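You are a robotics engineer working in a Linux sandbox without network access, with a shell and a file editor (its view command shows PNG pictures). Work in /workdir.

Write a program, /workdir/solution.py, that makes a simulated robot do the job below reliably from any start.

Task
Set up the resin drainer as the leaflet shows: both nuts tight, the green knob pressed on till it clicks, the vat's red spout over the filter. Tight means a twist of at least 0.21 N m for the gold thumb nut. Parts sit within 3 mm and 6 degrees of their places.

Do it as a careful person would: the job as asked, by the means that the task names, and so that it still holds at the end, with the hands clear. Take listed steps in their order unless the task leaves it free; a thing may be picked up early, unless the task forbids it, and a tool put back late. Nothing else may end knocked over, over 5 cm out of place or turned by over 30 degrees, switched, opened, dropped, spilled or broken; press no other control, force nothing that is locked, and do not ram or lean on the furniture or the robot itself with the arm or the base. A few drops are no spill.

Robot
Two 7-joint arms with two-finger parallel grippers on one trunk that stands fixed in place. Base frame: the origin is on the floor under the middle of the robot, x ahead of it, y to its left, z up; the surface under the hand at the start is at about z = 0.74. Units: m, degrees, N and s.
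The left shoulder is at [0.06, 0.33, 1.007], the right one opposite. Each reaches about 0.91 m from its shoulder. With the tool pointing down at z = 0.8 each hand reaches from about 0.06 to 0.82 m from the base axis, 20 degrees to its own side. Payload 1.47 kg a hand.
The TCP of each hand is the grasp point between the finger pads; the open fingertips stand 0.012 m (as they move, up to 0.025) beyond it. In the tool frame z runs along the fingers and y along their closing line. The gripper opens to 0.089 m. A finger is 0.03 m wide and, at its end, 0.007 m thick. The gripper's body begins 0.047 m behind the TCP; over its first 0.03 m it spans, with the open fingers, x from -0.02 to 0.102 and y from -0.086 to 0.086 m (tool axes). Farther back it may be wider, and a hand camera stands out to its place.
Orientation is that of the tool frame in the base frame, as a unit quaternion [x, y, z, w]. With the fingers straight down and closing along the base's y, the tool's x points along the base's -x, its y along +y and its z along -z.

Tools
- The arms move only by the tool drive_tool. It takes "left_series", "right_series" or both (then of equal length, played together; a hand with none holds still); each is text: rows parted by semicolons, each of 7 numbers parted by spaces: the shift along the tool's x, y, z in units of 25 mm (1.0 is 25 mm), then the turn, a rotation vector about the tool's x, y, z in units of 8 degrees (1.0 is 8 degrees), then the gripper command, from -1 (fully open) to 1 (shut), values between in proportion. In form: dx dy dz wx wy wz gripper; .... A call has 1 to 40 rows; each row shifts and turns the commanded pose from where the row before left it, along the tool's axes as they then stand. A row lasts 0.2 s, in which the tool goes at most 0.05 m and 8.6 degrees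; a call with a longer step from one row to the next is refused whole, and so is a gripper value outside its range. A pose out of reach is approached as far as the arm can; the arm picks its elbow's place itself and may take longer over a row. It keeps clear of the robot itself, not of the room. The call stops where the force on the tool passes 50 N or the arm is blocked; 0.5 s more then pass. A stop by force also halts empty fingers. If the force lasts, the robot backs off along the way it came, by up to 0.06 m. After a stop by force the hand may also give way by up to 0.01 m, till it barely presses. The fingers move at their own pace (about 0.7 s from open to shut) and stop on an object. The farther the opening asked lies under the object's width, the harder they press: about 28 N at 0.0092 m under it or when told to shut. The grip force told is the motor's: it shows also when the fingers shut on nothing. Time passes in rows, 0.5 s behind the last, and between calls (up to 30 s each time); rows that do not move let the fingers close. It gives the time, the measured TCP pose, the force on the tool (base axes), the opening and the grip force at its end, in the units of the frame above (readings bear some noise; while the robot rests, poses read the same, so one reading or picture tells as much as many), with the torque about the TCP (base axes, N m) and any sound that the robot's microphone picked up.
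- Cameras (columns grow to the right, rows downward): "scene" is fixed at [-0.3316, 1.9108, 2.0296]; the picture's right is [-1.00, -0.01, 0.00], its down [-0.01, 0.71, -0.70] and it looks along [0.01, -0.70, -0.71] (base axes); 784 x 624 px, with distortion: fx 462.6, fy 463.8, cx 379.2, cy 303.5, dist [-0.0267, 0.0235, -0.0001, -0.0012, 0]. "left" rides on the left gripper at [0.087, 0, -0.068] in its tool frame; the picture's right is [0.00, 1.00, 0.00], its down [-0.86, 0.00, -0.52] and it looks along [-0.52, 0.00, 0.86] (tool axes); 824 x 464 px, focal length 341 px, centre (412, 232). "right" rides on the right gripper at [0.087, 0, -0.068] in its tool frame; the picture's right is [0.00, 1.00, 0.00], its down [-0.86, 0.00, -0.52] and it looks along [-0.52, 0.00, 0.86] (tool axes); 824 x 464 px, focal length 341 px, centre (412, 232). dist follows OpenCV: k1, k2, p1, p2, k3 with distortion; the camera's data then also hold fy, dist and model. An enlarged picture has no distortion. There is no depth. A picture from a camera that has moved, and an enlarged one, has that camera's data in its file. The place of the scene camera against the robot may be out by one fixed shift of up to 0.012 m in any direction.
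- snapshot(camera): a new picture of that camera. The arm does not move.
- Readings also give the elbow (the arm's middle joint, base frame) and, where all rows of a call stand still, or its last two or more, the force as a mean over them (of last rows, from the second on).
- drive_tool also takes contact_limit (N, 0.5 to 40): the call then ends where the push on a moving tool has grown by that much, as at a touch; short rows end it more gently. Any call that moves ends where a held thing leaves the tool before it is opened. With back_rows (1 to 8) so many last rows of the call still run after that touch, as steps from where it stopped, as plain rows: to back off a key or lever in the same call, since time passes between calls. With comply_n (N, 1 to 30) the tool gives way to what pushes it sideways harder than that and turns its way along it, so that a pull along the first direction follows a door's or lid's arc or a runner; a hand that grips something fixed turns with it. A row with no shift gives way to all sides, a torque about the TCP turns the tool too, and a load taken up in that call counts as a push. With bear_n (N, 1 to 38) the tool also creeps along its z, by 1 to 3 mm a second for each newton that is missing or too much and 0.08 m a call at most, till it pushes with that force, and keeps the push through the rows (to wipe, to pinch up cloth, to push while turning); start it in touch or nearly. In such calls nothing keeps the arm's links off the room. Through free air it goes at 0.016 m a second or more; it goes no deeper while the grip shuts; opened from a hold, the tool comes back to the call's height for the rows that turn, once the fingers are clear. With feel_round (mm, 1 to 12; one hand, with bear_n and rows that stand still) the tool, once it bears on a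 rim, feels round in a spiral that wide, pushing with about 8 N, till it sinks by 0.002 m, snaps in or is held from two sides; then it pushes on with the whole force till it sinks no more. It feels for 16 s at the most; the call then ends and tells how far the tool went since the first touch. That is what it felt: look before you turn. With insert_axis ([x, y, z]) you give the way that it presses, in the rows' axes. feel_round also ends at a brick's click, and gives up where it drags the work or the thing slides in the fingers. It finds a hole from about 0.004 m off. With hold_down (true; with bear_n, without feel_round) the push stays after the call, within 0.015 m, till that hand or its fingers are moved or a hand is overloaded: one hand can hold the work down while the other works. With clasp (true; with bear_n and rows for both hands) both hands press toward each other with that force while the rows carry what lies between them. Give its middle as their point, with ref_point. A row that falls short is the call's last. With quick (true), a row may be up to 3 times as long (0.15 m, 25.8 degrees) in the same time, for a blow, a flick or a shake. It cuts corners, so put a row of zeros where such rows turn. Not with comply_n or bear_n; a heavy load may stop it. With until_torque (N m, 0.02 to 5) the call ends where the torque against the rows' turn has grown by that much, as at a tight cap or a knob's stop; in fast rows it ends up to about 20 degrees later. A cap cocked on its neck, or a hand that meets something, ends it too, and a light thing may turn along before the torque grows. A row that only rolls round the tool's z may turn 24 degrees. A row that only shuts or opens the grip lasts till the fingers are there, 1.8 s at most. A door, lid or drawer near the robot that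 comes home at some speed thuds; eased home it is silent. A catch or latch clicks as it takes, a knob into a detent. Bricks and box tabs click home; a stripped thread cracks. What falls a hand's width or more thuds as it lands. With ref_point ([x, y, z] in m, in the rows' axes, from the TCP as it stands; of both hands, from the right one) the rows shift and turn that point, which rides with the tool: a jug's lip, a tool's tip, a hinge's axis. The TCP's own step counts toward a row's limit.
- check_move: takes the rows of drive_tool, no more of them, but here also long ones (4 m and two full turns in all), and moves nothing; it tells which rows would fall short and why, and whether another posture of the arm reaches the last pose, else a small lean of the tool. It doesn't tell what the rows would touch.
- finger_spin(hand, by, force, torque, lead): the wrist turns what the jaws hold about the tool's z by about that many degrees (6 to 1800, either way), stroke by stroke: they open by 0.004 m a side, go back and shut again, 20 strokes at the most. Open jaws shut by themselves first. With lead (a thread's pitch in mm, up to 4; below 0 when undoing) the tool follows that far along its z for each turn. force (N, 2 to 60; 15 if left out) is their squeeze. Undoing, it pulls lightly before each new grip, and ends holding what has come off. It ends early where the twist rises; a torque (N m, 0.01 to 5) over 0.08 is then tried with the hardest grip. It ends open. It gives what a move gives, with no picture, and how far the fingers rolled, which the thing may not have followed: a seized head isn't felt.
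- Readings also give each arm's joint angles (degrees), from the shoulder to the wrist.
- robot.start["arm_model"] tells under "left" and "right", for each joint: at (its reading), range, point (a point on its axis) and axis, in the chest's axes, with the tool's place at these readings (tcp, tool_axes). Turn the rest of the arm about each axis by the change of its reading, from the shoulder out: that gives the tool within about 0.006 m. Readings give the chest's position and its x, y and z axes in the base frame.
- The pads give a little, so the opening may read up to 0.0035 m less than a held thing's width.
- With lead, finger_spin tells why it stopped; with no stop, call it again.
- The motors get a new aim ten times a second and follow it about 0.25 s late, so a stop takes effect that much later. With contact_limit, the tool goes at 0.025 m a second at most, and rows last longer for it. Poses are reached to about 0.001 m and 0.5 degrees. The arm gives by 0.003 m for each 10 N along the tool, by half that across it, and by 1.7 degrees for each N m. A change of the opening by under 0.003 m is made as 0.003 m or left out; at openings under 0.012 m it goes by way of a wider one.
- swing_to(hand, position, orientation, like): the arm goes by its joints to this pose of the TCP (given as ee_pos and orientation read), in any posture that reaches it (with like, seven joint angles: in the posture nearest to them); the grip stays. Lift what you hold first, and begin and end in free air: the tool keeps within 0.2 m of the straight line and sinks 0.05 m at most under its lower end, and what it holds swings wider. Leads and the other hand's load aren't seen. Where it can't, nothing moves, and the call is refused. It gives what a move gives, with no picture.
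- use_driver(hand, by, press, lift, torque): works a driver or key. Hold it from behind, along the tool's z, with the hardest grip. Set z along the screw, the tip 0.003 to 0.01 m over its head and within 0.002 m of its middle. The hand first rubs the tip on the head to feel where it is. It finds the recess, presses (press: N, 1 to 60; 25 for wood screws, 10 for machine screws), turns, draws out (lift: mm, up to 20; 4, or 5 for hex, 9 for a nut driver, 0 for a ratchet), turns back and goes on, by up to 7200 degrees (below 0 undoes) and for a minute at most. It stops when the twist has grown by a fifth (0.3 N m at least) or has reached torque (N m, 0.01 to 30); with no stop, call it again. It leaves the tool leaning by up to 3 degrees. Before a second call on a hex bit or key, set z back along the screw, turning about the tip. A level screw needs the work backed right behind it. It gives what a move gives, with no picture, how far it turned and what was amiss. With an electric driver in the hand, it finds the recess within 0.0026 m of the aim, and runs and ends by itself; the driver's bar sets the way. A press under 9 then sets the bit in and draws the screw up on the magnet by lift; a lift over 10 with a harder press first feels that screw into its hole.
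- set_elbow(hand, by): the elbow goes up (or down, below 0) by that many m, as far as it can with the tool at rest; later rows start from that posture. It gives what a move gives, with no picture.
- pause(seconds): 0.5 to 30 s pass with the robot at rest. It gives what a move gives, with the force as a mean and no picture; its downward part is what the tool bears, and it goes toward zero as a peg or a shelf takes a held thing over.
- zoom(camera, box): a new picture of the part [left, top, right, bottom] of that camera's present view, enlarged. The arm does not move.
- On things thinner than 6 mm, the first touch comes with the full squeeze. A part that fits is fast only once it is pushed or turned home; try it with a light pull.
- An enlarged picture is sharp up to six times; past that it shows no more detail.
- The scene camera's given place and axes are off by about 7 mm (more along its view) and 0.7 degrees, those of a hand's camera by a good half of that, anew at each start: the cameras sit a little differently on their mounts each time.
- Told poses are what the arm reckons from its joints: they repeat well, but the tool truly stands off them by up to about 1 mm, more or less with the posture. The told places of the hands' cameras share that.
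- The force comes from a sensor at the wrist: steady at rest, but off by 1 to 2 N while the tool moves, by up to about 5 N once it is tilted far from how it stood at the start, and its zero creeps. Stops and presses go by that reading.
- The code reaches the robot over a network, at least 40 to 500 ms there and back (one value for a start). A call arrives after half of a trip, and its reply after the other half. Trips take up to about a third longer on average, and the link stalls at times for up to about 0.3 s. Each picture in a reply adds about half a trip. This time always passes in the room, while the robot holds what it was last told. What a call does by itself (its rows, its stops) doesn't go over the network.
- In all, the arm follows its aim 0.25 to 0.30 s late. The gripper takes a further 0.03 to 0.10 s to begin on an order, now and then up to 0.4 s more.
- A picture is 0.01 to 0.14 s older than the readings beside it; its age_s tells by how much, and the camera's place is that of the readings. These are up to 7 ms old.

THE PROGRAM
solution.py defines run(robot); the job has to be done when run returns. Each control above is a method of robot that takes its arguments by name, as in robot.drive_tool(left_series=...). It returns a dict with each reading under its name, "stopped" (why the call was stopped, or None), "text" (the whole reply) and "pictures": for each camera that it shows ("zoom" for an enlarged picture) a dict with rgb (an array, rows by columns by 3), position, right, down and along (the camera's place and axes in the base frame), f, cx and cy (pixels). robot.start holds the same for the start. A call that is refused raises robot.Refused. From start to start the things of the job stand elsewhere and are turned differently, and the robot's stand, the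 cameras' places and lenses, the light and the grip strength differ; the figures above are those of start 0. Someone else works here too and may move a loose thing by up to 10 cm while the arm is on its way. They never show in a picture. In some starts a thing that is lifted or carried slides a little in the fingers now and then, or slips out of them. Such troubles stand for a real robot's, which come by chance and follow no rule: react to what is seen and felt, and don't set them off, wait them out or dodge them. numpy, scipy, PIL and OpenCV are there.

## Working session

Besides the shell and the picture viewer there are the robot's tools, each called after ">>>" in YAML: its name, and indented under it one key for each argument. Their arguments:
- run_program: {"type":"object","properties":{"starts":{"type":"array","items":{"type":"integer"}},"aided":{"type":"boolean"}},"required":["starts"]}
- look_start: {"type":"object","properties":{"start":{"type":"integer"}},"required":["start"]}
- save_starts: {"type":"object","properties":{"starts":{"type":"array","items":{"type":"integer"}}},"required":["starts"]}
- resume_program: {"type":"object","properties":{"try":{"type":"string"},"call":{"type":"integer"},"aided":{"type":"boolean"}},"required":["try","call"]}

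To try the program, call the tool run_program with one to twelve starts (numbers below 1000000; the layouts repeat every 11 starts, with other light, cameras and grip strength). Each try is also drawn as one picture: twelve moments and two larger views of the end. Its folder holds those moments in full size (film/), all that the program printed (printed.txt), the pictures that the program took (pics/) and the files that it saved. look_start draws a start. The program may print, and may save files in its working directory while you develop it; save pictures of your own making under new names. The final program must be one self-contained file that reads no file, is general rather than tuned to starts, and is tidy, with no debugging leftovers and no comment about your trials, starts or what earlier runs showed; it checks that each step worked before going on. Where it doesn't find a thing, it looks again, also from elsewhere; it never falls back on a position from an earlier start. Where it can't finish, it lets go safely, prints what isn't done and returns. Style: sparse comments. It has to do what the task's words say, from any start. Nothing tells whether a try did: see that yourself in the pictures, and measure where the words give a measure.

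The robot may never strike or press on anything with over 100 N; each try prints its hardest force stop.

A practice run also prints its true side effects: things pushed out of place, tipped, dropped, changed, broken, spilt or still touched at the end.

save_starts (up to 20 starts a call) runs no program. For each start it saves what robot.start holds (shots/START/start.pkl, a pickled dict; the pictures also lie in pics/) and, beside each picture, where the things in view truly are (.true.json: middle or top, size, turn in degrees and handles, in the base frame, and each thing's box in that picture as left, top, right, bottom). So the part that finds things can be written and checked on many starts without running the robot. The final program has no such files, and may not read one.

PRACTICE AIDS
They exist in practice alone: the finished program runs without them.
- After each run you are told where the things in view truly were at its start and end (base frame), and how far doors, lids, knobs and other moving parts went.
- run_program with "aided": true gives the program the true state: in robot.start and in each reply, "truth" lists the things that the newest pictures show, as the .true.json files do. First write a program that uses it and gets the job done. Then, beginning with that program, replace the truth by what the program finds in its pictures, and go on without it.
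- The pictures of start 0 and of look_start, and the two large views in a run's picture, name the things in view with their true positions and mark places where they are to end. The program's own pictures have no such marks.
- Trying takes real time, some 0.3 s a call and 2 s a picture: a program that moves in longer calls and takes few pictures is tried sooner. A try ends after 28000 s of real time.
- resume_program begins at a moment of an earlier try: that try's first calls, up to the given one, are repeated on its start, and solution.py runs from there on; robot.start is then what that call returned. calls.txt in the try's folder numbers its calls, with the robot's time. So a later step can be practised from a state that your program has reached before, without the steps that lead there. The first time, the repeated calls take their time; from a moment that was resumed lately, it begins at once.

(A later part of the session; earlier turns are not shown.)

```bash
cd /workdir && ls && wc -l src/*.py && cat dev/build.py && cat dev/debug.py && cat dev/drops.py
```

```text
__pycache__
bak
dev
log.txt
pics
runs
shots
solution.py
src
start0
   117 src/a_math.py
    87 src/b_kin.py
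   105 src/c_shape.py
   265 src/d_parts.py
   205 src/e_view.py
    71 src/f_clear.py
   211 src/g_plan.py
   127 src/h_rig.py
   250 src/i_fit.py
   293 src/j_world.py
   196 src/k_tactics.py
   423 src/l_worker.py
   200 src/m_job.py
  2550 total
import glob,sys
parts=[open(f).read() for f in sorted(glob.glob('/workdir/src/[a-y]_*.py'))]
parts+=[open(f).read() for f in sys.argv[1:]]
open('/workdir/solution.py','w').write('\n\n'.join(p.rstrip('\n')+'\n' for p in parts))
import pickle, time, traceback, functools, json
np.set_printoptions(precision=2, suppress=True, linewidth=220)
LOG = open('log.txt', 'a'); D = dict(clock=0, n=0, pic=0, depth=0, job=None, truth=[], t0=time.time())
_print = print
def log(*a): _print(f"{D['clock']:6.1f}", ' ' * D['depth'], *a, file=LOG, flush=True)
def print(*a): log('PRINT', *a); _print(f"{D['clock']:.0f}", *a)
NAMES = {'drainer base':'base','square post':'post','small brown bottle':'bottle','blue funnel':'funnel','pink filter':'filter','yellow cradle':'cradle','small black vat':'vat','orange scraper':'scraper','red bottle top':'cap','wooden spindle':'spindle','short paper roll':'roll','gold thumb nut':'nut','green knob':'knob','wooden parts block':'block','leaflet':'leaflet'}
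def vs_truth(name, pose):
    p = apply(pose, part(name).mesh.points); c = middle(name, pose)
    ts = [t for t in D['truth'] if NAMES.get(t['name']) == kind(name)]
    if not ts: return ''
    t = min(ts, key=lambda t: np.linalg.norm(np.array(t['centre']) - c))
    return f"T{((c - t['centre']) * 1000).round(1)} tilt {lean(pose):.1f}/{t['tilt']}" + ('' if part(name).round else f" yaw {wrap(heading(pose) - t['yaw'], 360 / part(name).symmetry):.1f}")
def dd(a, b, name):
    return f"d{((middle(name, b) - middle(name, a)) * 1000).round(1)} {np.degrees(np.linalg.norm(turn_between(a, b))):.1f}deg"
_call = Rig.call
def call(self, name, **k):
    r = _call(self, name, **k); D['clock'] = r.get('clock', D['clock']); D['n'] += 1
    if 'truth' in r and r.get('pictures'): D['truth'] = r['truth']
    h = k.get('hand') or k.get('camera') or ('left' if 'left_series' in k else 'right')
    if name not in ('snapshot', 'zoom'):
        rows = k.get(h + '_series', '').count(';') + 1; o = {a: b for a, b in k.items() if a in ('contact_limit', 'until_torque')}
        log(f"#{D['n']}", name[:5], h[0], rows if name == 'drive_tool' else '', o or '', 'p', (np.array(r[h + '_ee_pos']) * 1000).round(1), 'F', r[h + '_ft_force'], 'M', r[h + '_moment'], 'w', round(r[h + '_opening'] * 1000, 1), r[h + '_grasp_force'],
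            'q', np.array(r[h + '_joint angles']).round().astype(int).tolist() if name == 'swing_to' or 'until_torque' in k else '', ('STOP ' + r['stopped'][:110]) if r.get('stopped') else '', ('HEARD ' + str(r['heard'])) if r.get('heard') else '')
    return r
Rig.call = call
_view = Rig.view
def view(self, hand, picture):
    v = _view(self, hand, picture); D['pic'] += 1; v.id, v.hand, v.opening, v.call = D['pic'], hand, self.opening(hand), D['n']; return v
Rig.view = view
def keep(v, tag):
    j = D['job']; bodies = j.world.bodies('leaflet') + v.screens[1:]
    im = np.clip(v.rgb * 1.25, 0, 255).astype('u1')
    for i, (m, p) in enumerate(bodies):
        if v.faces(m, p):
            o = Outline(v, m, p, bodies[:i] + bodies[i + 1:], 90)
            for u in v.project(apply(p, o.local))[0]: cv2.circle(im, (int(round(u[0])), int(round(u[1]))), 1, (255, 255, 0) if i >= len(j.world.bodies('leaflet')) else (0, 255, 255), -1)
    cv2.imwrite(f'v{v.id:03d}_{tag}.jpg', im[..., ::-1], [1, 85])
    pickle.dump(dict(call=v.call, told=v.told, f=v.f, centre=v.centre, hand=v.hand, tool=v.tool, opening=v.opening, arm=v.arm, mount=v.lens.mount, green=v.lens.green, poses=dict(j.world.poses), placed=set(j.world.placed), on=dict(j.world.on), low=j.world.low, high=j.world.high,
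                     held=j.held and (j.held.name, j.held.pose, part(j.held.name).grips.index(j.held.grip)), gripped=j.held and j.held.gripped, truth=D['truth'], joints={h: j.rig.joints(h) for h in HANDS}), open(f'v{v.id:03d}.pkl', 'wb'))
def trace(cls, name, before=None, after=None):
    f = getattr(cls, name)
    def g(self, *a, **k):
        if isinstance(self, Worker): D['job'] = self
        if before: log('>', name, before(self, *a, **k)); D['depth'] += 1
        t = time.process_time()
        try: r = f(self, *a, **k)
        finally:
            if before: D['depth'] -= 1
        if after:
            s = after(self, r, *a, **k)
            if s is not None: log('<', name, s, f'[{time.process_time() - t:.0f}s]' if time.process_time() - t > 2 else '')
        return r
    setattr(cls, name, g)
def desc(t): return 'None' if not t else f"{t.name} {t.pick.hand[0]} g{part(t.name).grips.index(t.pick.grip)}({t.pick.grip.tilt}) {t.pick.cost:.1f}+{t.put.cost:.1f}={t.cost:.1f} {sorted(t.blockers) or ''} to {t.goal[:2, 3].round(3)}"
for n in ('install', 'set_aside', 'screw', 'search'): trace(Job, n, lambda s, name, *a, **k: '==== ' + name)
for n in ('press_knob', 'put_away', 'insert', 'set_down', 'finish', 'release', 'abandon'): trace(Job, n, lambda s, *a, **k: '==')
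trace(Job, 'fetch', lambda s, t, *a: desc(t))
trace(Job, 'survey', lambda s: '', lambda s, r: (sorted(s.world.lost), [np.r_[l.mount[:3, 3] * 1000, np.degrees(turn_between(np.eye(4), l.mount))].round(1).tolist() for l in s.rig.lens.values()], s.world.low, s.world.high))
trace(Job, 'lower', None, lambda s, r, goal, *a: f"height {r * 1000:.1f} off {((s.rig.tool(s.held.hand) @ s.held.pose - goal)[:2, 3] * 1000).round(1)}")
trace(Job, 'tighten', None, lambda s, r, *a: r)
trace(Job, 'confirm', None, lambda s, r, hand, name: f"{name} seat {dd(s.world.seat(name), s.world.poses[name], name)}")
trace(Tactics, 'wrench', None, lambda s, r, name: r[0] and (r[0].hand, r[0].grip.tilt, r[1]))
trace(World, 'find', None, lambda s, r, name, *a, **k: f"{name} {r:.2f} " + (f"{middle(name, s.poses[name]).round(3)} on {s.on.get(name)}{' ASKEW' * bool(s.askew.get(name))} {D.pop('jd', '')} {vs_truth(name, s.poses[name])}" if name in s.poses else ''))
trace(Rig, 'circle', None, lambda s, r, h, c, *a, **k: f"{r[0]:.1f} {r[1]} twist {s.twist_about(h, c):.3f}")
_sup = Guess.support; _tint = tint
def support(self, *a): r = _sup(self, *a); D.setdefault('sup', []).append(round(float(r), 2)); D['npts'] = sum(len(o.local) for o in self.outlines); return r
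def tint(*a): D['tint'] = r = _tint(*a); return r
Guess.support = support
_evi = Guess.evidence
def evidence(self, *a): r = _evi(self, *a); D.setdefault('ev', []).append(round(float(r))); return r
Guess.evidence = evidence
trace(World, 'turn_round', None, lambda s, r, name, v: f"{name} FLIP {D['ev'][-2:]} {vs_truth(name, s.poses[name])}" if r else None)
_refit = World.refit
def refit(self, name, views, slack=None):
    a = self.poses[name]; D['sup'] = []; r = _refit(self, name, views, slack)
    if r is not None or slack: log(' refit', f'v{views[0].id}', name, bool(r) if r is not None else r, D['sup'], D.get('npts'), 'tint %.2f %.2f %d' % D['tint'], dd(a, self.poses[name], name), vs_truth(name, self.poses[name]))
    return r
World.refit = refit
_fh = Worker.fit_held
def fit_held(self, views, felt=0.0):
    h = self.held; a = h.pose; g = h.gripped; D['ev'] = []; _fh(self, views, felt); view = views[0]
    log(' held', f'v{view.id}', h.name, [max(D['ev'][:2]), max(D['ev'][2:] or [0])], 'SLID' * (g is not h.gripped), f'felt {felt * 1000:.0f}' if felt else '', dd(a, h.pose, h.name), vs_truth(h.name, view.tool @ h.pose))
Worker.fit_held = fit_held
_pic = Worker.picture
def flush():
    for x in D.get('last') or (): keep(*x)
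    D['last'] = None
def picture(self, hand, close=None, felt=0.0):
    flush(); v = _pic(self, hand, close, felt); D['last'] = [(x, (self.held.name if self.held else 'look') + '_z' * i) for i, x in enumerate(v)]; return v
Worker.picture = picture
_call2 = Rig.call
def call2(self, name, **k):
    flush(); return _call2(self, name, **k)
Rig.call = call2
_run = run
def run(robot):
    try: _run(robot)
    except Exception:
        log(traceback.format_exc()); _print('CRASH', traceback.format_exc()[-300:])
    finally: log('real', round(time.time() - D['t0']), 'cpu', round(time.process_time()), 'calls', D['n'], 'pics', D['pic'])

_gone = World.gone
def gone(self, name, views):
    r = _gone(self, name, views)
    if r or (name in BRIGHT and D['tint'][2] >= 15 and D['tint'][0] < 0.4): log(' GONE' if r else ' faint', f'v{views[0].id}', name, 'tint %.2f %.2f %d' % D['tint'])
    return r
World.gone = gone
_search = Rig.snapshot
def snapshot(self, hand):
    v = _search(self, hand); j = D['job']
    if j.world.lost and j.world.poses: keep(v, 'search')
    return v
Rig.snapshot = snapshot

_route = Planner.route
def route(self, goal, opening, load, seed=0):
    r = _route(self, goal, opening, load, seed)
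    if r is None:
        ends = np.array([self.now, goal]); log('NOROUTE', self.hand, ends.round().tolist(), self.clearance(ends, opening, load) * 1000, self.chain.tool(ends)[:, :3, 3].tolist())
        D['nr'] = D.get('nr', 0) + 1; pickle.dump((self.hand, ends, opening, load, dict(D['job'].world.poses), D['job'].world.room(), self.mate), open(f"noroute{D['nr']}.pkl", 'wb'))
    return r
Planner.route = route

_judge = World.judge; _guesses = World.guesses
def guesses(self, *a):
    D['jd'] = []
    for c, h, g in _guesses(self, *a):
        D['jd'].append(0); yield c, h, g
def judge(self, g, v):
    r = _judge(self, g, v)
    if D.get('jd'): D['jd'][-1] = max(D['jd'][-1], round(float(r), 2))
    return r
World.guesses, World.judge = guesses, judge
# practice only: open the jaws on purpose to rehearse the recovery
DROP = dict(rng=None, seen=set(), count=0, when=None)
def drop_now(job):
    h, rig = job.held, job.rig; asked = rig.asked[h.hand]; DROP['when'] = None
    log('PRINT DROP', h.name, (job.here()[:3, 3] * 1000).round())
    rig.jaws(h.hand, h.grip.wide + 0.01); rig.jaws(h.hand, asked)
_pick0 = Worker.pick
def pick0(self, name, way):
    if DROP['rng'] is None: DROP['rng'] = np.random.default_rng(int(self.rig.robot.start['pictures']['left']['rgb'].sum()))
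    _pick0(self, name, way); rng = DROP['rng']
    if name not in DROP['seen'] and DROP['count'] < MAXDROPS and rng.random() < PDROP.get(kind(name), PDROP['']):
        DROP['count'] += 1; DROP['when'] = rng.choice(['lift', 'swing', 'hover'], p=[0.2, 0.55, 0.25])
    DROP['seen'].add(name)
    if DROP['when'] == 'lift': drop_now(self); self.feel()
Worker.pick = pick0
_swing0 = Rig.swing
def swing0(self, hand, goal, splits=2):
    job = D['job']
    if DROP['when'] == 'swing' and job.held and job.held.hand == hand and DROP['rng'].random() < 0.7:
        DROP['when'] = None; s = DROP['rng'].uniform(0.2, 1); _swing0(self, hand, self.joints(hand) * (1 - s) + goal * s); drop_now(job); return
    _swing0(self, hand, goal, splits)
Rig.swing = swing0
_hover0 = Worker.hover
def hover0(self, *a):
    way = _hover0(self, *a)
    if DROP['when']: drop_now(self); self.feel()
    return way
Worker.hover = hover0
MAXDROPS, PDROP = 4, {'': 0.35, 'cradle': 0.2, 'vat': 0.2}
_search0 = Job.search
def search0(self, name):
    _search0(self, name)
    if PSHOVE and name not in self.world.placed and not self.world.on.get(name) and ('shove', name) not in DROP['seen'] and np.random.default_rng(D['n']).random() < PSHOVE:
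        DROP['seen'].add(('shove', name)); log('PRINT SHOVE', name, middle(name, self.world.poses[name]) * 1000); self.shove(name); log('PRINT to', middle(name, self.world.poses[name]) * 1000); self.world.drop(name, self.world.poses[name])
Job.search = search0
PSHOVE = 0.4
```

```bash
cd /workdir && cp -r src bak/src_1635 && python3 dev/build.py dev/debug.py dev/drops.py && python3 -c "import solution" && wc solution.py && cat src/l_worker.py
```

```text
  2738  16963 142688 solution.py
# ---------------------------------------------------------------- looking, taking and putting

SURVEY = (("left", (0.44, 0.36, 1.10), (0,), -15), ("right", (0.40, -0.25, 1.10), (0,), -15),
          ("right", (0.60, -0.38, 1.10), (90, -90), -25), ("right", (0.74, -0.17, 1.11), (180,), -35),
          ("right", (0.36, -0.33, 1.12), (120, 150, 180, 210, 240), 0), ("left", (0.60, 0.10, 1.10), (90, -90), -25),
          ("left", (0.77, 0.30, 1.10), (180,), -38))
# The cradle goes down with one end higher, so that its holes find their studs one at a time.
TIPPED = mm(-92) @ rot_y(-1.7) @ mm(92)
SQUEEZE = {"roll": 0.009, "post": 0.0105}
# These are held by a rim that is too short for the pads to square.
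RIMMED = ("funnel", "filter")


class Hold:
    """A part in a hand, and where it came from.

    Its pose in the tool frame is kept as first gripped, as gripped since it last slid, and as last seen.
    caution: how clearly a picture has to show a slide."""

    def __init__(self, name, hand, grip, pose, opening, origin, carrier):
        self.name, self.hand, self.grip, self.caution = name, hand, grip, 1.0
        self.first = self.gripped = self.pose = pose
        self.opening, self.origin, self.carrier = opening, origin, carrier
        self.down = unit(-(origin @ inverse(pose))[2, :3] * [1, 0, 1])
        self.tries, self.met, self.doubted, self.unsure = 0, [], False, False

    def pinches(self, pose):
        """Whether the pads would still touch the part at this pose in the tool frame."""
        pads = np.mgrid[-0.015:0.015:7j, -1:1:2j, -0.04:0:9j, 0:0:1j].reshape(4, -1).T
        pads = pads * [1, self.opening / 2, 1, 1] + [0, 0, fingertip(self.opening), 0]
        return Obstacle(part(self.name).solids, pose).gaps(pads[None])[0] < 0.002


class Worker:
    def __init__(self, robot):
        self.rig, self.world, self.held = Rig(robot), World(), None
        self.tactics, self.sweeps, self.vain = Tactics(self.rig, self.world), 0, {}

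    def travel(self, hand, joints, opening=None, park=True):
        rig = self.rig
        if park:
            self.park(other(hand))
        if opening is not None and opening < rig.asked[hand]:
            rig.jaws(hand, opening)
        load = skin_balls(self.held.name, self.held.pose) if self.held and self.held.hand == hand else None
        route = Planner(rig, hand, self.world.room(), self.world.poses).route(joints, rig.opening(hand), load)
        if route is None:
            if rig.tool(hand)[2, 3] < BENCH + 0.3:
                rig.drive(hand, shift(0, 0, 0.06) @ rig.tool(hand), speed=0.05, contact_limit=6)
            raise Trouble(f"there is no free route for the {hand} arm")
        for posture in route:
            try:
                rig.swing(hand, posture)
            finally:
                self.feel()
        if opening is not None and opening > rig.asked[hand]:
            rig.jaws(hand, opening)

    def park(self, hand):
        parked = self.tactics.parked.get(hand)
        if parked is not None and np.abs(self.rig.joints(hand) - parked)[:6].max() > 8:
            parked[6] = np.clip(self.rig.joints(hand)[6], parked[6] - 20, parked[6] + 20).clip(-150, 150)
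            self.travel(hand, parked, park=False)

    def sweep(self):
        """Pictures of the whole bench from above, from other places each time."""
        views, rng = [], np.random.default_rng(self.sweeps)
        spread, self.sweeps = min(self.sweeps, 1), self.sweeps + 1
        for hand, place, yaws, pitch in SURVEY:
            place, yaws = place + spread * rng.uniform(-0.07, 0.05, 3) * [1, 1, 0], np.add(yaws, spread * rng.uniform(-35, 35))
            planner = Planner(self.rig, hand, self.world.room(), self.world.poses, self.tactics.parked.get(other(hand)))
            way = planner.way(shift(*place) @ hand_down(yaws, pitch), Stroke(), Stroke())
            if way:
                attempt(self.travel, hand, way.joints, WIDEST)
                views.append(self.rig.snapshot(hand))
        return views

    def survey(self):
        first = [self.rig.view(hand, self.rig.state["pictures"][hand]) for hand in HANDS]
        self.world.survey(first + self.sweep())
        self.tactics.choose_parking()

    def views_round(self, point, distance):
        """Pictures of a place from three sides."""
        views = []
        for _ in range(3):
            way = self.tactics.viewpoint(point, [view.camera[:3, 3] for view in views], distance)
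            if way:
                attempt(self.travel, way.hand, way.joints, WIDEST)
                views.append(self.rig.snapshot(way.hand))
        return views

    def search(self, name):
        """Look for a missing thing round where it was, then everywhere, and look closely at what is found."""
        world, last, views = self.world, self.world.lost[name], []
        enough = max(0.6, 0.82 - 0.06 * self.vain.get(name, 0))
        for near in [None] if last is None else [middle(name, last), None]:
            views += self.sweep() if near is None else self.views_round(np.array([*near[:2], near[2] / 2 + BENCH / 2]), 0.33)
            if "base" in world.poses and world.refit("base", views) == 0:
                world.follow("base", views, keep=True)
            if views and world.find(name, views, near, 0.4, anyhow=True):
                spot = middle(name, world.poses[name])
                world.lose(name, world.poses[name])
                close = self.views_round(spot, 0.23 + part(name).mesh.radius / 2)
                if world.find(name, close if len(close) > 2 else close + views, spot, enough, anyhow=True):
                    return
                views, world.lost[name] = views + close, last
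        self.vain[name] = self.vain.get(name, 0) + 1
        raise Trouble(f"the {kind(name)} is nowhere to be seen")

    def picture(self, hand, close=None, felt=0.0):
        """A picture, and an enlarged one round close if that is given, with the held part fitted in them."""
        views = [self.rig.snapshot(hand)]
        if close is not None:
            views.append(self.rig.zoom(hand, close, 0.045))
        if self.held:
            self.fit_held(views, felt)
            for view in views:
                view.screens.append((part(self.held.name).mesh, view.tool @ self.held.pose))
        return views

    def fit_held(self, views, felt=0.0):
        """Follow the part in the fingers, where it may have slid down or turned. felt: how much too early it touched."""
        held, others, tool = self.held, self.world.bodies(), views[0].tool
        pads, known = tool @ shift(0, 0, 0.012), edge_mask(views[0], others)
        skew = 3 if held.name in RIMMED and lean(held.origin) > 10 else 1
        snug, loose = (0.7, 0.3, 0.25, 0.4, 1.0, 0.4), (3, 0.5, 3, skew, 6, skew / 2)
        mesh = squashed_roll(round(1000 * self.rig.opening(held.hand) + 0.5)) if held.name == "roll" else None

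        def fitted(pose, slack=snug, seen=views[:1]):
            return fit(Guess(held.name, tool @ pose, slack, pads, mesh), seen, others)

        down = unit(-tool[2, :3] * [1, 0, 1])
        ways = [down] if down @ held.down > 0.98 else [down, unit(down + held.down), held.down]
        lower = [shift(*way * drop) @ held.pose for way in ways for drop in np.arange(0.003, 0.048, 0.0025)]
        stays = max(fitted(pose).evidence(known) for pose in (held.pose, held.gripped))
        changes = [(1.0, fitted(pose, (0.8, 0.2, 0.8, 0.2, 0.7, 0.2))) for pose in lower if held.pinches(pose)]
        changes += [(1.8, fitted(held.pose, (2, 0.6, 2, 0.2, 0.4, 0.2)))]
        changes += [(3.5 if turn else 1.8, fitted(mm(z=12) @ rot_y(turn) @ mm(z=-12) @ held.pose, loose))
                    for turn in (0, 15, -15, 30, -30)]
        changes += [(0.0, fitted(shift(*down * felt) @ held.pose))] if felt > 0.005 else []
        changes = [(doubt, guess) for doubt, guess in changes if guess.support() > 0.4 + 0.1 * doubt]
        merits = [guess.evidence(known) - held.caution * doubt * (7 + 0.08 * abs(stays)) for doubt, guess in changes]
        if max(merits, default=stays) > stays:
            held.gripped = inverse(tool) @ changes[np.argmax(merits)][1].pose
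        held.pose, held.down = inverse(tool) @ fitted(held.gripped, seen=views).pose, down

    def look(self, hand, *names, around=False, close=None):
        """Bring the named things up to date, and with around also check the others that are in view."""
        world, views = self.world, self.picture(hand, close)
        changed = []
        for name in dict.fromkeys([*names, *(world.poses if around else ())]):
            if name not in world.poses or name == "leaflet":
                continue
            near = np.linalg.norm(middle(name, world.poses[name]) - views[0].tool[:3, 3]) < 0.15 + part(name).mesh.radius
            support = world.refit(name, views) if name in names or near and name not in world.placed else None
            if not support and world.gone(name, views):
                doubt = 2
            elif name in names and name not in world.placed and support is not None:
                doubt = 2 if not support else 1 if support < 0.55 else 0
            else:
                doubt = 0
            if doubt and name in world.placed:
                world.lose(name, world.poses[name])
                changed.append(name)
            elif world.follow(name, views, keep=doubt < 2) if doubt else name in names and world.turn_round(name, views):
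                changed.append(name)
        if changed:
            raise Moved(f"the {kind(changed[0])} is not where it was")
        return views

    def feel(self):
        """Check that the held part is still between the fingers."""
        held = self.held
        if held and self.rig.opening(held.hand) < (held.opening + self.rig.asked[held.hand]) / 2:
            self.abandon()
            raise Moved(f"the {kind(held.name)} has slipped out of the fingers")

    def abandon(self):
        """Open the jaws and rise clear of a part that will have to be looked for."""
        held, rig, pose = self.held, self.rig, self.here()
        low, high = span(held.name, pose)
        self.world.drop(held.name, shift(0, 0, BENCH - low) @ pose)
        self.held = None
        rig.jaws(held.hand, held.grip.wide)
        tool = rig.tool(held.hand)
        rig.drive(held.hand, shift(0, 0, high + 0.05 - tool[2, 3]) @ tool, speed=0.06, contact_limit=8)

    def reach(self, name, way):
        """Bring the open fingers round a part, aiming anew from each picture."""
        rig, world, hand = self.rig, self.world, way.hand
        offset = inverse(world.poses[name]) @ way.pose
        self.travel(hand, way.joints, way.come.opening)
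        start = rig.tool(hand)
        try:
            for share in (0.4, 0.0):
                self.look(hand, name, around=share > 0)
                goal = way.come.poses(world.poses[name] @ offset, share)
                if rig.drive(hand, goal, speed=0.025, contact_limit=6)["stopped"]:
                    world.follow(name, self.picture(hand))
                    raise Trouble(f"the fingers met something on their way to the {kind(name)}")
            self.look(hand, name)
            if apart(rig.tool(hand), world.poses[name] @ offset) > 0.0018:
                rig.drive(hand, world.poses[name] @ offset, speed=0.02, contact_limit=6)
        except Trouble:
            rig.drive(hand, start, contact_limit=15)
            raise
        return start

    def shove(self, name):
        rig, world, way = self.rig, self.world, self.tactics.shove(name)
        if way:
            self.travel(way.hand, way.joints, 0.0)
            self.look(way.hand, name)
            if not rig.drive(way.hand, way.pose, speed=0.025, contact_limit=4)["stopped"]:
                rig.drive(way.hand, way.go.poses(way.pose, 1), speed=0.02, contact_limit=5)
            tool = shift(*-0.2 * way.go.world) @ rig.tool(way.hand)
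            world.move(name, shift(*(tool - way.pose)[:2, 3], 0) @ world.poses[name])
            rig.drive(way.hand, tool, way.come.poses(tool, 1), speed=0.025, contact_limit=8)

    def pick(self, name, way):
        rig, world, hand, grip = self.rig, self.world, way.hand, way.grip
        start = self.reach(name, way)
        rig.jaws(hand, max(0.0, grip.width - SQUEEZE.get(kind(name), 0.015)))
        if not (-0.007 if name == "roll" else -0.004) < rig.opening(hand) - grip.width < 0.003:
            rig.jaws(hand, grip.wide)
            rig.drive(hand, start, contact_limit=15)
            world.follow(name, self.picture(hand))
            raise Trouble(f"the fingers did not close properly on the {kind(name)}")
        tool, carrier, unsure = rig.tool(hand), world.on.get(name), world.unsure.get(name)
        origin = world.take(name)
        in_hand = inverse(tool) @ origin
        self.held = Hold(name, hand, grip, centred(name, in_hand, grip), rig.opening(hand), origin, carrier)
        self.held.unsure, lifted = unsure, way.go.poses(tool, 1) @ self.held.pose
        self.carry(lifted, speed=0.04)
        self.picture(hand)
        if self.height(lifted) < -0.008:
            self.carry(shift(0, 0, -self.height(lifted)) @ self.here(), speed=0.04, contact_limit=8)

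    def here(self):
        return self.rig.tool(self.held.hand) @ self.held.pose

    def height(self, goal):
        """How far the held part is above a goal."""
        return self.here()[2, 3] - goal[2, 3]

    def carry(self, *goals, **options):
        """Move the held part straight through the poses."""
        if np.linalg.norm(turn_between(self.here(), goals[0])) > np.radians(14):
            raise Moved(f"the {kind(self.held.name)} has turned in the fingers")
        stopped = self.rig.drive(self.held.hand, *(goals @ inverse(self.held.pose)), **options)["stopped"]
        self.feel()
        return stopped

    def lower(self, goal, depth, limit=4):
        """Down past the rim and on till the part rests. Tells how far above the goal it is then."""
        if not (depth and self.carry(shift(0, 0, depth - 0.005) @ goal, speed=0.008, contact_limit=limit)):
            if self.height(goal) < 0.016 or not self.carry(shift(0, 0, 0.006) @ goal, speed=0.02, contact_limit=limit):
                self.carry(shift(0, 0, -0.03) @ goal, speed=0.012, contact_limit=limit)
        return self.height(goal)

    def hover(self, goals, depth):
        """Bring the held part over one of the goals. Tells the way and which goal it is."""
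        held = self.held
        way = self.tactics.put(self.tactics.planner(held.hand), held.name, held.pose, held.grip, goals, depth)
        if not way:
            raise Trouble(f"the {kind(held.name)} can't be put there as it is held")
        self.travel(held.hand, way.joints)
        return way

    def release(self, way):
        held, rig = self.held, self.rig
        self.world.poses[held.name] = self.here()
        self.held = None
        rig.jaws(held.hand, held.grip.loose)
        rig.drive(held.hand, way.go.poses(rig.tool(held.hand), 1), speed=0.06)

    def set_down(self, goals, depth=0.0):
        """Put the held part on the bench, or back into the block."""
        held, world = self.held, self.world
        way = self.hover(goals, depth)
        goal = goals[way.index]
        self.look(held.hand, around=True)
        if not self.carry(shift(0, 0, depth + 0.005) @ goal, speed=0.025, contact_limit=4) or self.height(goal) < depth + 0.008:
            self.lower(goal, depth)
        if self.height(goal) > 0.005:
            self.picture(held.hand, felt=self.height(goal))
        height = self.height(goal)
        if height > 0.005:
            if not depth and any(abs(height - earlier) < 0.004 for earlier in held.met):
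                return self.abandon()
            held.met.append(height)
            self.tactics.blocked.append(middle(held.name, goal)[:2])
            self.carry(shift(0, 0, depth + HOVER) @ self.here(), speed=0.04)
            raise Trouble(f"the {kind(held.name)} met something as it was set down")
        self.release(way)
        world.poses[held.name] = goal if depth else shift(0, 0, BENCH - span(held.name, goal)[0]) @ goal
        world.on[held.name], world.unsure[held.name] = "block" if depth else None, held.unsure
        if held.doubted or 10 < lean(goal) < 170:
            world.drop(held.name, world.poses[held.name])
        else:
            self.look(held.hand, held.name)

    def put_away(self):
        """Free the hand after a mishap."""
        held, world = self.held, self.world
        options = [(alike(held.name, held.origin), SEATS[held.name].depth)] * (held.carrier == "block" and not held.met)
        near = self.rig.tool(held.hand)[:3, 3]
        options += [(mm(z=gap) @ self.tactics.resting(held.name, spot, rest), 0.0) for gap in (0, 4, 8)
                    for rest in part(held.name).rests[held.name == "scraper":] for spot in self.tactics.spots(held.name, near)]
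        for goals, depth in options:
            if self.tactics.put(self.tactics.planner(held.hand), held.name, held.pose, held.grip, goals, depth):
                return self.set_down(goals, depth)
        raise Trouble(f"there is no place to set the {kind(held.name)} down")

    def insert(self):
        """Put the held part into its seat, and let go only once it is all the way in."""
        held, world, misses = self.held, self.world, []
        name, hand = held.name, held.hand
        depth = SEATS[name].depth - THREAD * (kind(name) == "nut")
        held.tries += 1
        way = self.hover(alike(name, world.entry(name)), depth)
        for caution in (1, 0.2, 5, 1, 0.2, 1):
            if caution > 1 and alike_within(name, held.first, held.gripped, 0.012):
                held.pose = held.gripped = held.first
            held.caution = caution
            goal = self.aim(way.index, depth) @ (TIPPED if name == "cradle" else np.eye(4))
            inside = self.feel_in(goal, depth, misses)
            # Only a nut that is upside down slips over the thread.
            upside_down = inside and kind(name) == "nut" and self.height(goal) < 0.001 - THREAD
            if upside_down:
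                resting = shift(0, 0, -self.height(world.seat(name))) @ flipped(name, self.here())
                held.pose = held.gripped = inverse(self.rig.tool(hand)) @ resting
            elif inside:
                break
            self.carry(shift(0, 0, depth + HOVER - self.height(goal)) @ self.here(), speed=0.03)
            if upside_down:
                held.tries, held.unsure = 2, False
                raise Trouble("the nut is upside down")
        else:
            held.tries, held.doubted = 2, True
            for below in {"post1", "post2"} if name == "cradle" else {SEATS[name].parent} - {"base"}:
                world.lose(below, world.poses[below])
            raise Trouble(f"the {kind(name)} does not go into its place")
        if name in ("cradle", "vat"):
            self.carry(self.here() @ (mm(0, -7) if name == "vat" else inverse(TIPPED)), speed=0.008, contact_limit=2.5)
        self.release(way)
        world.poses[name] = world.entry(name) if kind(name) == "nut" else alike(name, world.seat(name))[way.index]
        world.placed.add(name)
        world.on[name] = SEATS[name].parent
        self.confirm(hand, name)

    def aim(self, index, depth):
        """Come down to just over the seat, picture by picture. Tells the pose to lower the part to."""
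        held, world = self.held, self.world
        name, under = held.name, world.under(held.name)

        def goal():
            return alike(name, world.entry(name))[index]

        def close():
            return None if name in ("cradle", "vat") else goal()[:3, 3] + Z * depth

        self.look(held.hand, *under, around=True, close=close() if kind(name) in ("roll", "knob", "nut") else None)
        for _ in range(3):
            stopped = self.carry(shift(0, 0, depth + 0.007) @ goal(), speed=0.025, contact_limit=4)
            views = self.picture(held.hand, close(), felt=(self.height(goal()) - depth) * bool(stopped))
            for below in under[-2:] if name == "cradle" else under[-1:]:
                world.refit(below, views, (0.7, 0.7, 0, 0, 0, 0.1))
            if np.linalg.norm((self.here() - goal())[:2, 3]) < 0.003:
                break
            self.carry(shift(0, 0, depth + HOVER) @ goal(), speed=0.04)
        return goal()

    def feel_in(self, goal, depth, misses):
        """Touch down at one likely place after another till the part goes in. Tells whether it did."""
        held, height, leeway = self.held, depth, np.clip(depth / 4, 0.003, 0.009)
        for _ in range(7):
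            tried = [(tool @ held.pose - goal)[:3, 3] for tool in misses]
            aim = shift(*next_try([at[:2] for at in tried if abs(at[2] - height) < 0.003]), 0) @ goal
            clear = max(self.height(goal), height + 0.002)
            self.carry(shift(0, 0, clear - self.height(goal)) @ self.here(), shift(0, 0, clear) @ aim,
                       speed=0.02, contact_limit=6)
            height = self.lower(aim, min(depth, clear))
            if 0.002 < height < 0.6 * depth:
                height = self.lower(aim, 0, 9)
            if height < leeway:
                self.picture(held.hand)
                off = inverse(goal) @ self.here()
                return -0.028 < off[2, 3] < leeway + 0.001 and np.linalg.norm(off[:2, 3]) < 0.008 and lean(off) < 8
            misses.append(self.rig.tool(held.hand))
        return False

    def confirm(self, hand, name):
        """See that a part which was let go sits where it belongs."""
        world = self.world
        views = self.look(hand, *world.under(name), around=True)
        support = world.refit(name, views, (2, 2, 2, 1.5, 1.5, 2)) or 0
        if support < (0.75 if kind(name) == "post" else 0.5) or not world.sits(name):
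            world.drop(name, world.poses[name])
            raise Moved(f"the {kind(name)} is not seen to sit right")


def next_try(misses):
    """The likeliest place of a seat's mouth, round where it is seen, given the places where it is not."""
    spots = np.mgrid[-20:21, -20:21].reshape(2, -1).T * 0.00025
    odds = 1 / (1 + (spots ** 2).sum(1) / 0.0025 ** 2) ** 2
    for miss in misses:
        odds *= 1 - 0.9 * np.exp(-((spots - miss) ** 2).sum(1) / 0.00085 ** 2)
    return spots[odds.argmax()]


def centred(name, in_hand, grip):
    """The part's pose in the tool frame once the pads have squared and centred it."""
    pads = np.array([0, 0, fingertip(grip.width) - 0.012])
    if name in RIMMED:
        on_axis = apply(inverse(in_hand), pads[None]) * Z
        return shift(0, -apply(in_hand, on_axis)[0, 1], 0) @ in_hand
    ideal = inverse(alike(name, np.eye(4)) @ grip.pose)
    ideal = ideal[np.argmax([np.trace(pose[:3, :3].T @ in_hand[:3, :3]) for pose in ideal])]
    x, _, z = apply(in_hand @ inverse(ideal), pads[None])[0]
    about_y = np.degrees(turn_between(np.eye(4), in_hand @ inverse(ideal))[1])
    return shift(x, 0, z) @ rot_y(about_y) @ shift(*-pads) @ inverse(grip.pose)
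```

```bash
cd /workdir && cat src/m_job.py
```

```text
# ---------------------------------------------------------------- the job

TIGHT = 0.25
FASTENED = ("knob", "nut1", "nut2")


class Job(Worker):
    def __init__(self, robot):
        super().__init__(robot)
        self.fast, self.checked = set(), {}

    def done(self, name):
        return name in self.world.placed and (name in self.fast or name not in FASTENED)

    def next_part(self):
        return next((name for name in ORDER if not self.done(name)), None)

    def fetch(self, transfer, fixed=()):
        """Clear the way for a transfer, or if it is clear take the part. Tells whether it is in the hand."""
        name, pick = transfer.name, transfer.pick
        if transfer.blockers:
            blocker = min(transfer.blockers, key=ORDER.index)
            self.tactics.blocked.append(middle(blocker, self.world.poses[blocker])[:2])
            self.set_aside(blocker, (*fixed, name))
            return False
        key = (kind(name), pick.hand, pick.grip)
        self.tactics.shunned[key] = self.tactics.shunned.get(key, 0) + 0.5
        self.fast.discard(name)
        self.pick(name, pick)
        return True

    def set_aside(self, name, fixed=(), transfer=None):
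        transfer = transfer or self.tactics.to_spot(name, fixed)
        if not transfer:
            if kind(name) in self.world.fallen:
                self.shove(name)
            self.world.drop(name, self.world.poses[name])
            raise Trouble(f"the {kind(name)} can't be taken as it lies")
        if self.fetch(transfer, fixed):
            self.set_down(alike(name, transfer.goal))

    def boxed_in(self, name):
        """A later part that could not be taken any more once this one is in place."""
        world, tactics = self.world, self.tactics
        others = [later for later in world.loose() if later != name]
        for later in others:
            if apart(self.checked.get(later, np.eye(4)), world.poses[later]) > 0.01:
                if tactics.reachable(later, *tactics.future(later)):
                    self.checked[later] = world.poses[later]
                elif (not tactics.reachable(later, {**world.poses, name: world.seat(name)}, others)
                      and tactics.reachable(later, world.poses, world.loose())):
                    return later

    def install(self, name):
        world, tactics = self.world, self.tactics
        twin = kind(name) + "2"
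        if twin != name and twin in world.loose():
            first = tactics.to_seat(name)
            world.swap(name, twin)
            if cheapest([first, tactics.to_seat(name)]) is first:
                world.swap(name, twin)
        early = self.boxed_in(name)
        if early:
            return self.set_aside(early)
        vague = world.askew.get(name) or kind(name) in STEADY and lean(world.poses[name]) > 10
        direct = None if vague else tactics.to_seat(name)
        if not direct or direct.cost > 6:
            staged = tactics.to_spot(name, limit=direct.cost - 3 if direct else np.inf)
            if staged or not direct:
                return self.set_aside(name, (), staged)
        if self.fetch(direct):
            self.rig.heard = ""
            self.insert()

    def press_knob(self):
        rig, world = self.rig, self.world
        way = self.tactics.press(world.poses["knob"] @ mm(z=19))
        if not way:
            raise Trouble("the knob can't be pressed from any side")
        offset = inverse(world.poses["knob"]) @ way.pose
        self.travel(way.hand, way.joints, 0.0)
        self.look(way.hand, "base", "roll", "knob")
        goal = world.poses["knob"] @ offset
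        rig.drive(way.hand, shift(0, 0, 0.005) @ goal, contact_limit=5)
        for force in (16, 26, 34, 40):
            rig.drive(way.hand, shift(0, 0, -0.03) @ goal, speed=0.008, contact_limit=force)
            if rig.clicked():
                self.fast.add("knob")
                break
        rig.drive(way.hand, way.go.poses(goal, 1), speed=0.06)
        if "knob" not in self.fast:
            raise Trouble("the knob has not clicked")
        self.confirm(way.hand, "knob")

    def screw(self, name):
        """Run a nut down stroke by stroke, then tighten it while reading the twist."""
        rig, world = self.rig, self.world
        way, sweep = self.tactics.wrench(name)
        if not way:
            raise Trouble("the nut can't be turned from any side")
        hand, grip = way.hand, way.grip
        world.poses[name] = shift(*world.poses[name][:3, 3])
        way.pose = shift(*(world.poses[name] - world.seat(name))[:3, 3]) @ way.pose
        offset = inverse(world.poses[name]) @ way.pose
        self.reach(name, way)
        try:
            turned = 0.0
            while turned < 4000:
                nut, rest = world.poses[name], world.seat(name)[2, 3]
                rig.drive(hand, nut @ offset, speed=0.02)
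                rig.jaws(hand, grip.width - 0.015)
                if abs(rig.opening(hand) - grip.width) > 0.003:
                    world.drop(name, nut)
                    raise Trouble("the fingers did not close properly on the nut")
                sink = min(LEAD * sweep / 360, max(0.0, nut[2, 3] - rest))
                went, firm = rig.circle(hand, nut[:3, 3], -sweep, -sink, until_torque=0.12)
                rig.jaws(hand, grip.loose)
                if firm:
                    more, twist_now = self.tighten(hand, grip, nut[:3, 3], sweep + went)
                    went += more
                    if twist_now >= TIGHT:
                        self.fast.add(name)
                        break
                turned -= went
                world.poses[name] = shift(0, 0, sink * went / sweep) @ nut
                if rig.circle(hand, nut[:3, 3], -went, 0.0, until_torque=0.3)[1]:
                    raise Trouble("the open fingers met something as they turned back")
                self.look(hand, "cradle", name)
            else:
                raise Trouble("the nut does not get tight")
        finally:
            rig.jaws(hand, grip.loose)
            rig.drive(hand, way.go.poses(rig.tool(hand), 1), speed=0.06)
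        world.poses[name] = world.seat(name)
        self.confirm(hand, name)

    def tighten(self, hand, grip, centre, room):
        """Turn on in small steps. Tells the turn, and the twist: what the reading falls by as the jaws open."""
        rig, went = self.rig, 0.0
        zero = reading = rig.twist_about(hand, centre)
        rig.jaws(hand, grip.width - 0.015)
        while reading - zero < TIGHT + 0.035 and room + went > 2 and went > -60:
            went += rig.circle(hand, centre, -min(room + went, 7 if went and reading - zero < 0.1 else 3), 0.0, step=2)[0]
            reading = rig.twist_about(hand, centre)
        rig.jaws(hand, grip.loose)
        return went, reading - rig.twist_about(hand, centre)

    def step(self):
        """Do the next thing that needs doing."""
        world, name = self.world, self.next_part()
        if self.held and self.held.name == name and self.held.tries < 2 and set(world.under(name)) <= set(world.poses):
            self.insert()
        elif self.held:
            self.put_away()
        elif world.lost:
            self.search(min(world.lost, key=["base", "block", *ORDER].index))
        elif name not in world.placed:
            self.install(name)
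        elif name == "knob":
            self.press_knob()
        else:
            self.screw(name)

    def work(self):
        mishaps = {}
        self.survey()
        while self.next_part():
            name = self.next_part()
            try:
                self.step()
                mishaps[name] = mishaps.get(name, 0) + 0.3
            except Trouble as trouble:
                print(f"{trouble}; trying again")
                mishaps[name] = mishaps.get(name, 0) + (0.5 if isinstance(trouble, Moved) else 1)
            if mishaps[name] > 12:
                return

    def let_go(self):
        """The last resort: lower the held part till it rests on something, and open the jaws."""
        drop = span(self.held.name, self.here())[0] - BENCH + 0.03
        self.carry(shift(0, 0, -drop) @ self.here(), speed=0.025, contact_limit=4)
        self.abandon()

    def finish(self):
        """Let go of whatever is held and bring the hands clear."""
        for action in (self.put_away, self.put_away, self.put_away, self.let_go):
            if self.held:
                attempt(action)
        for hand in HANDS:
            attempt(self.park, hand)


def run(robot):
    job = Job(robot)
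    try:
        job.work()
    finally:
        job.finish()
        missing = [name for name in ORDER if not job.done(name)]
        print("Not done: " + ", ".join(missing) if missing else "The drainer is set up.")
```

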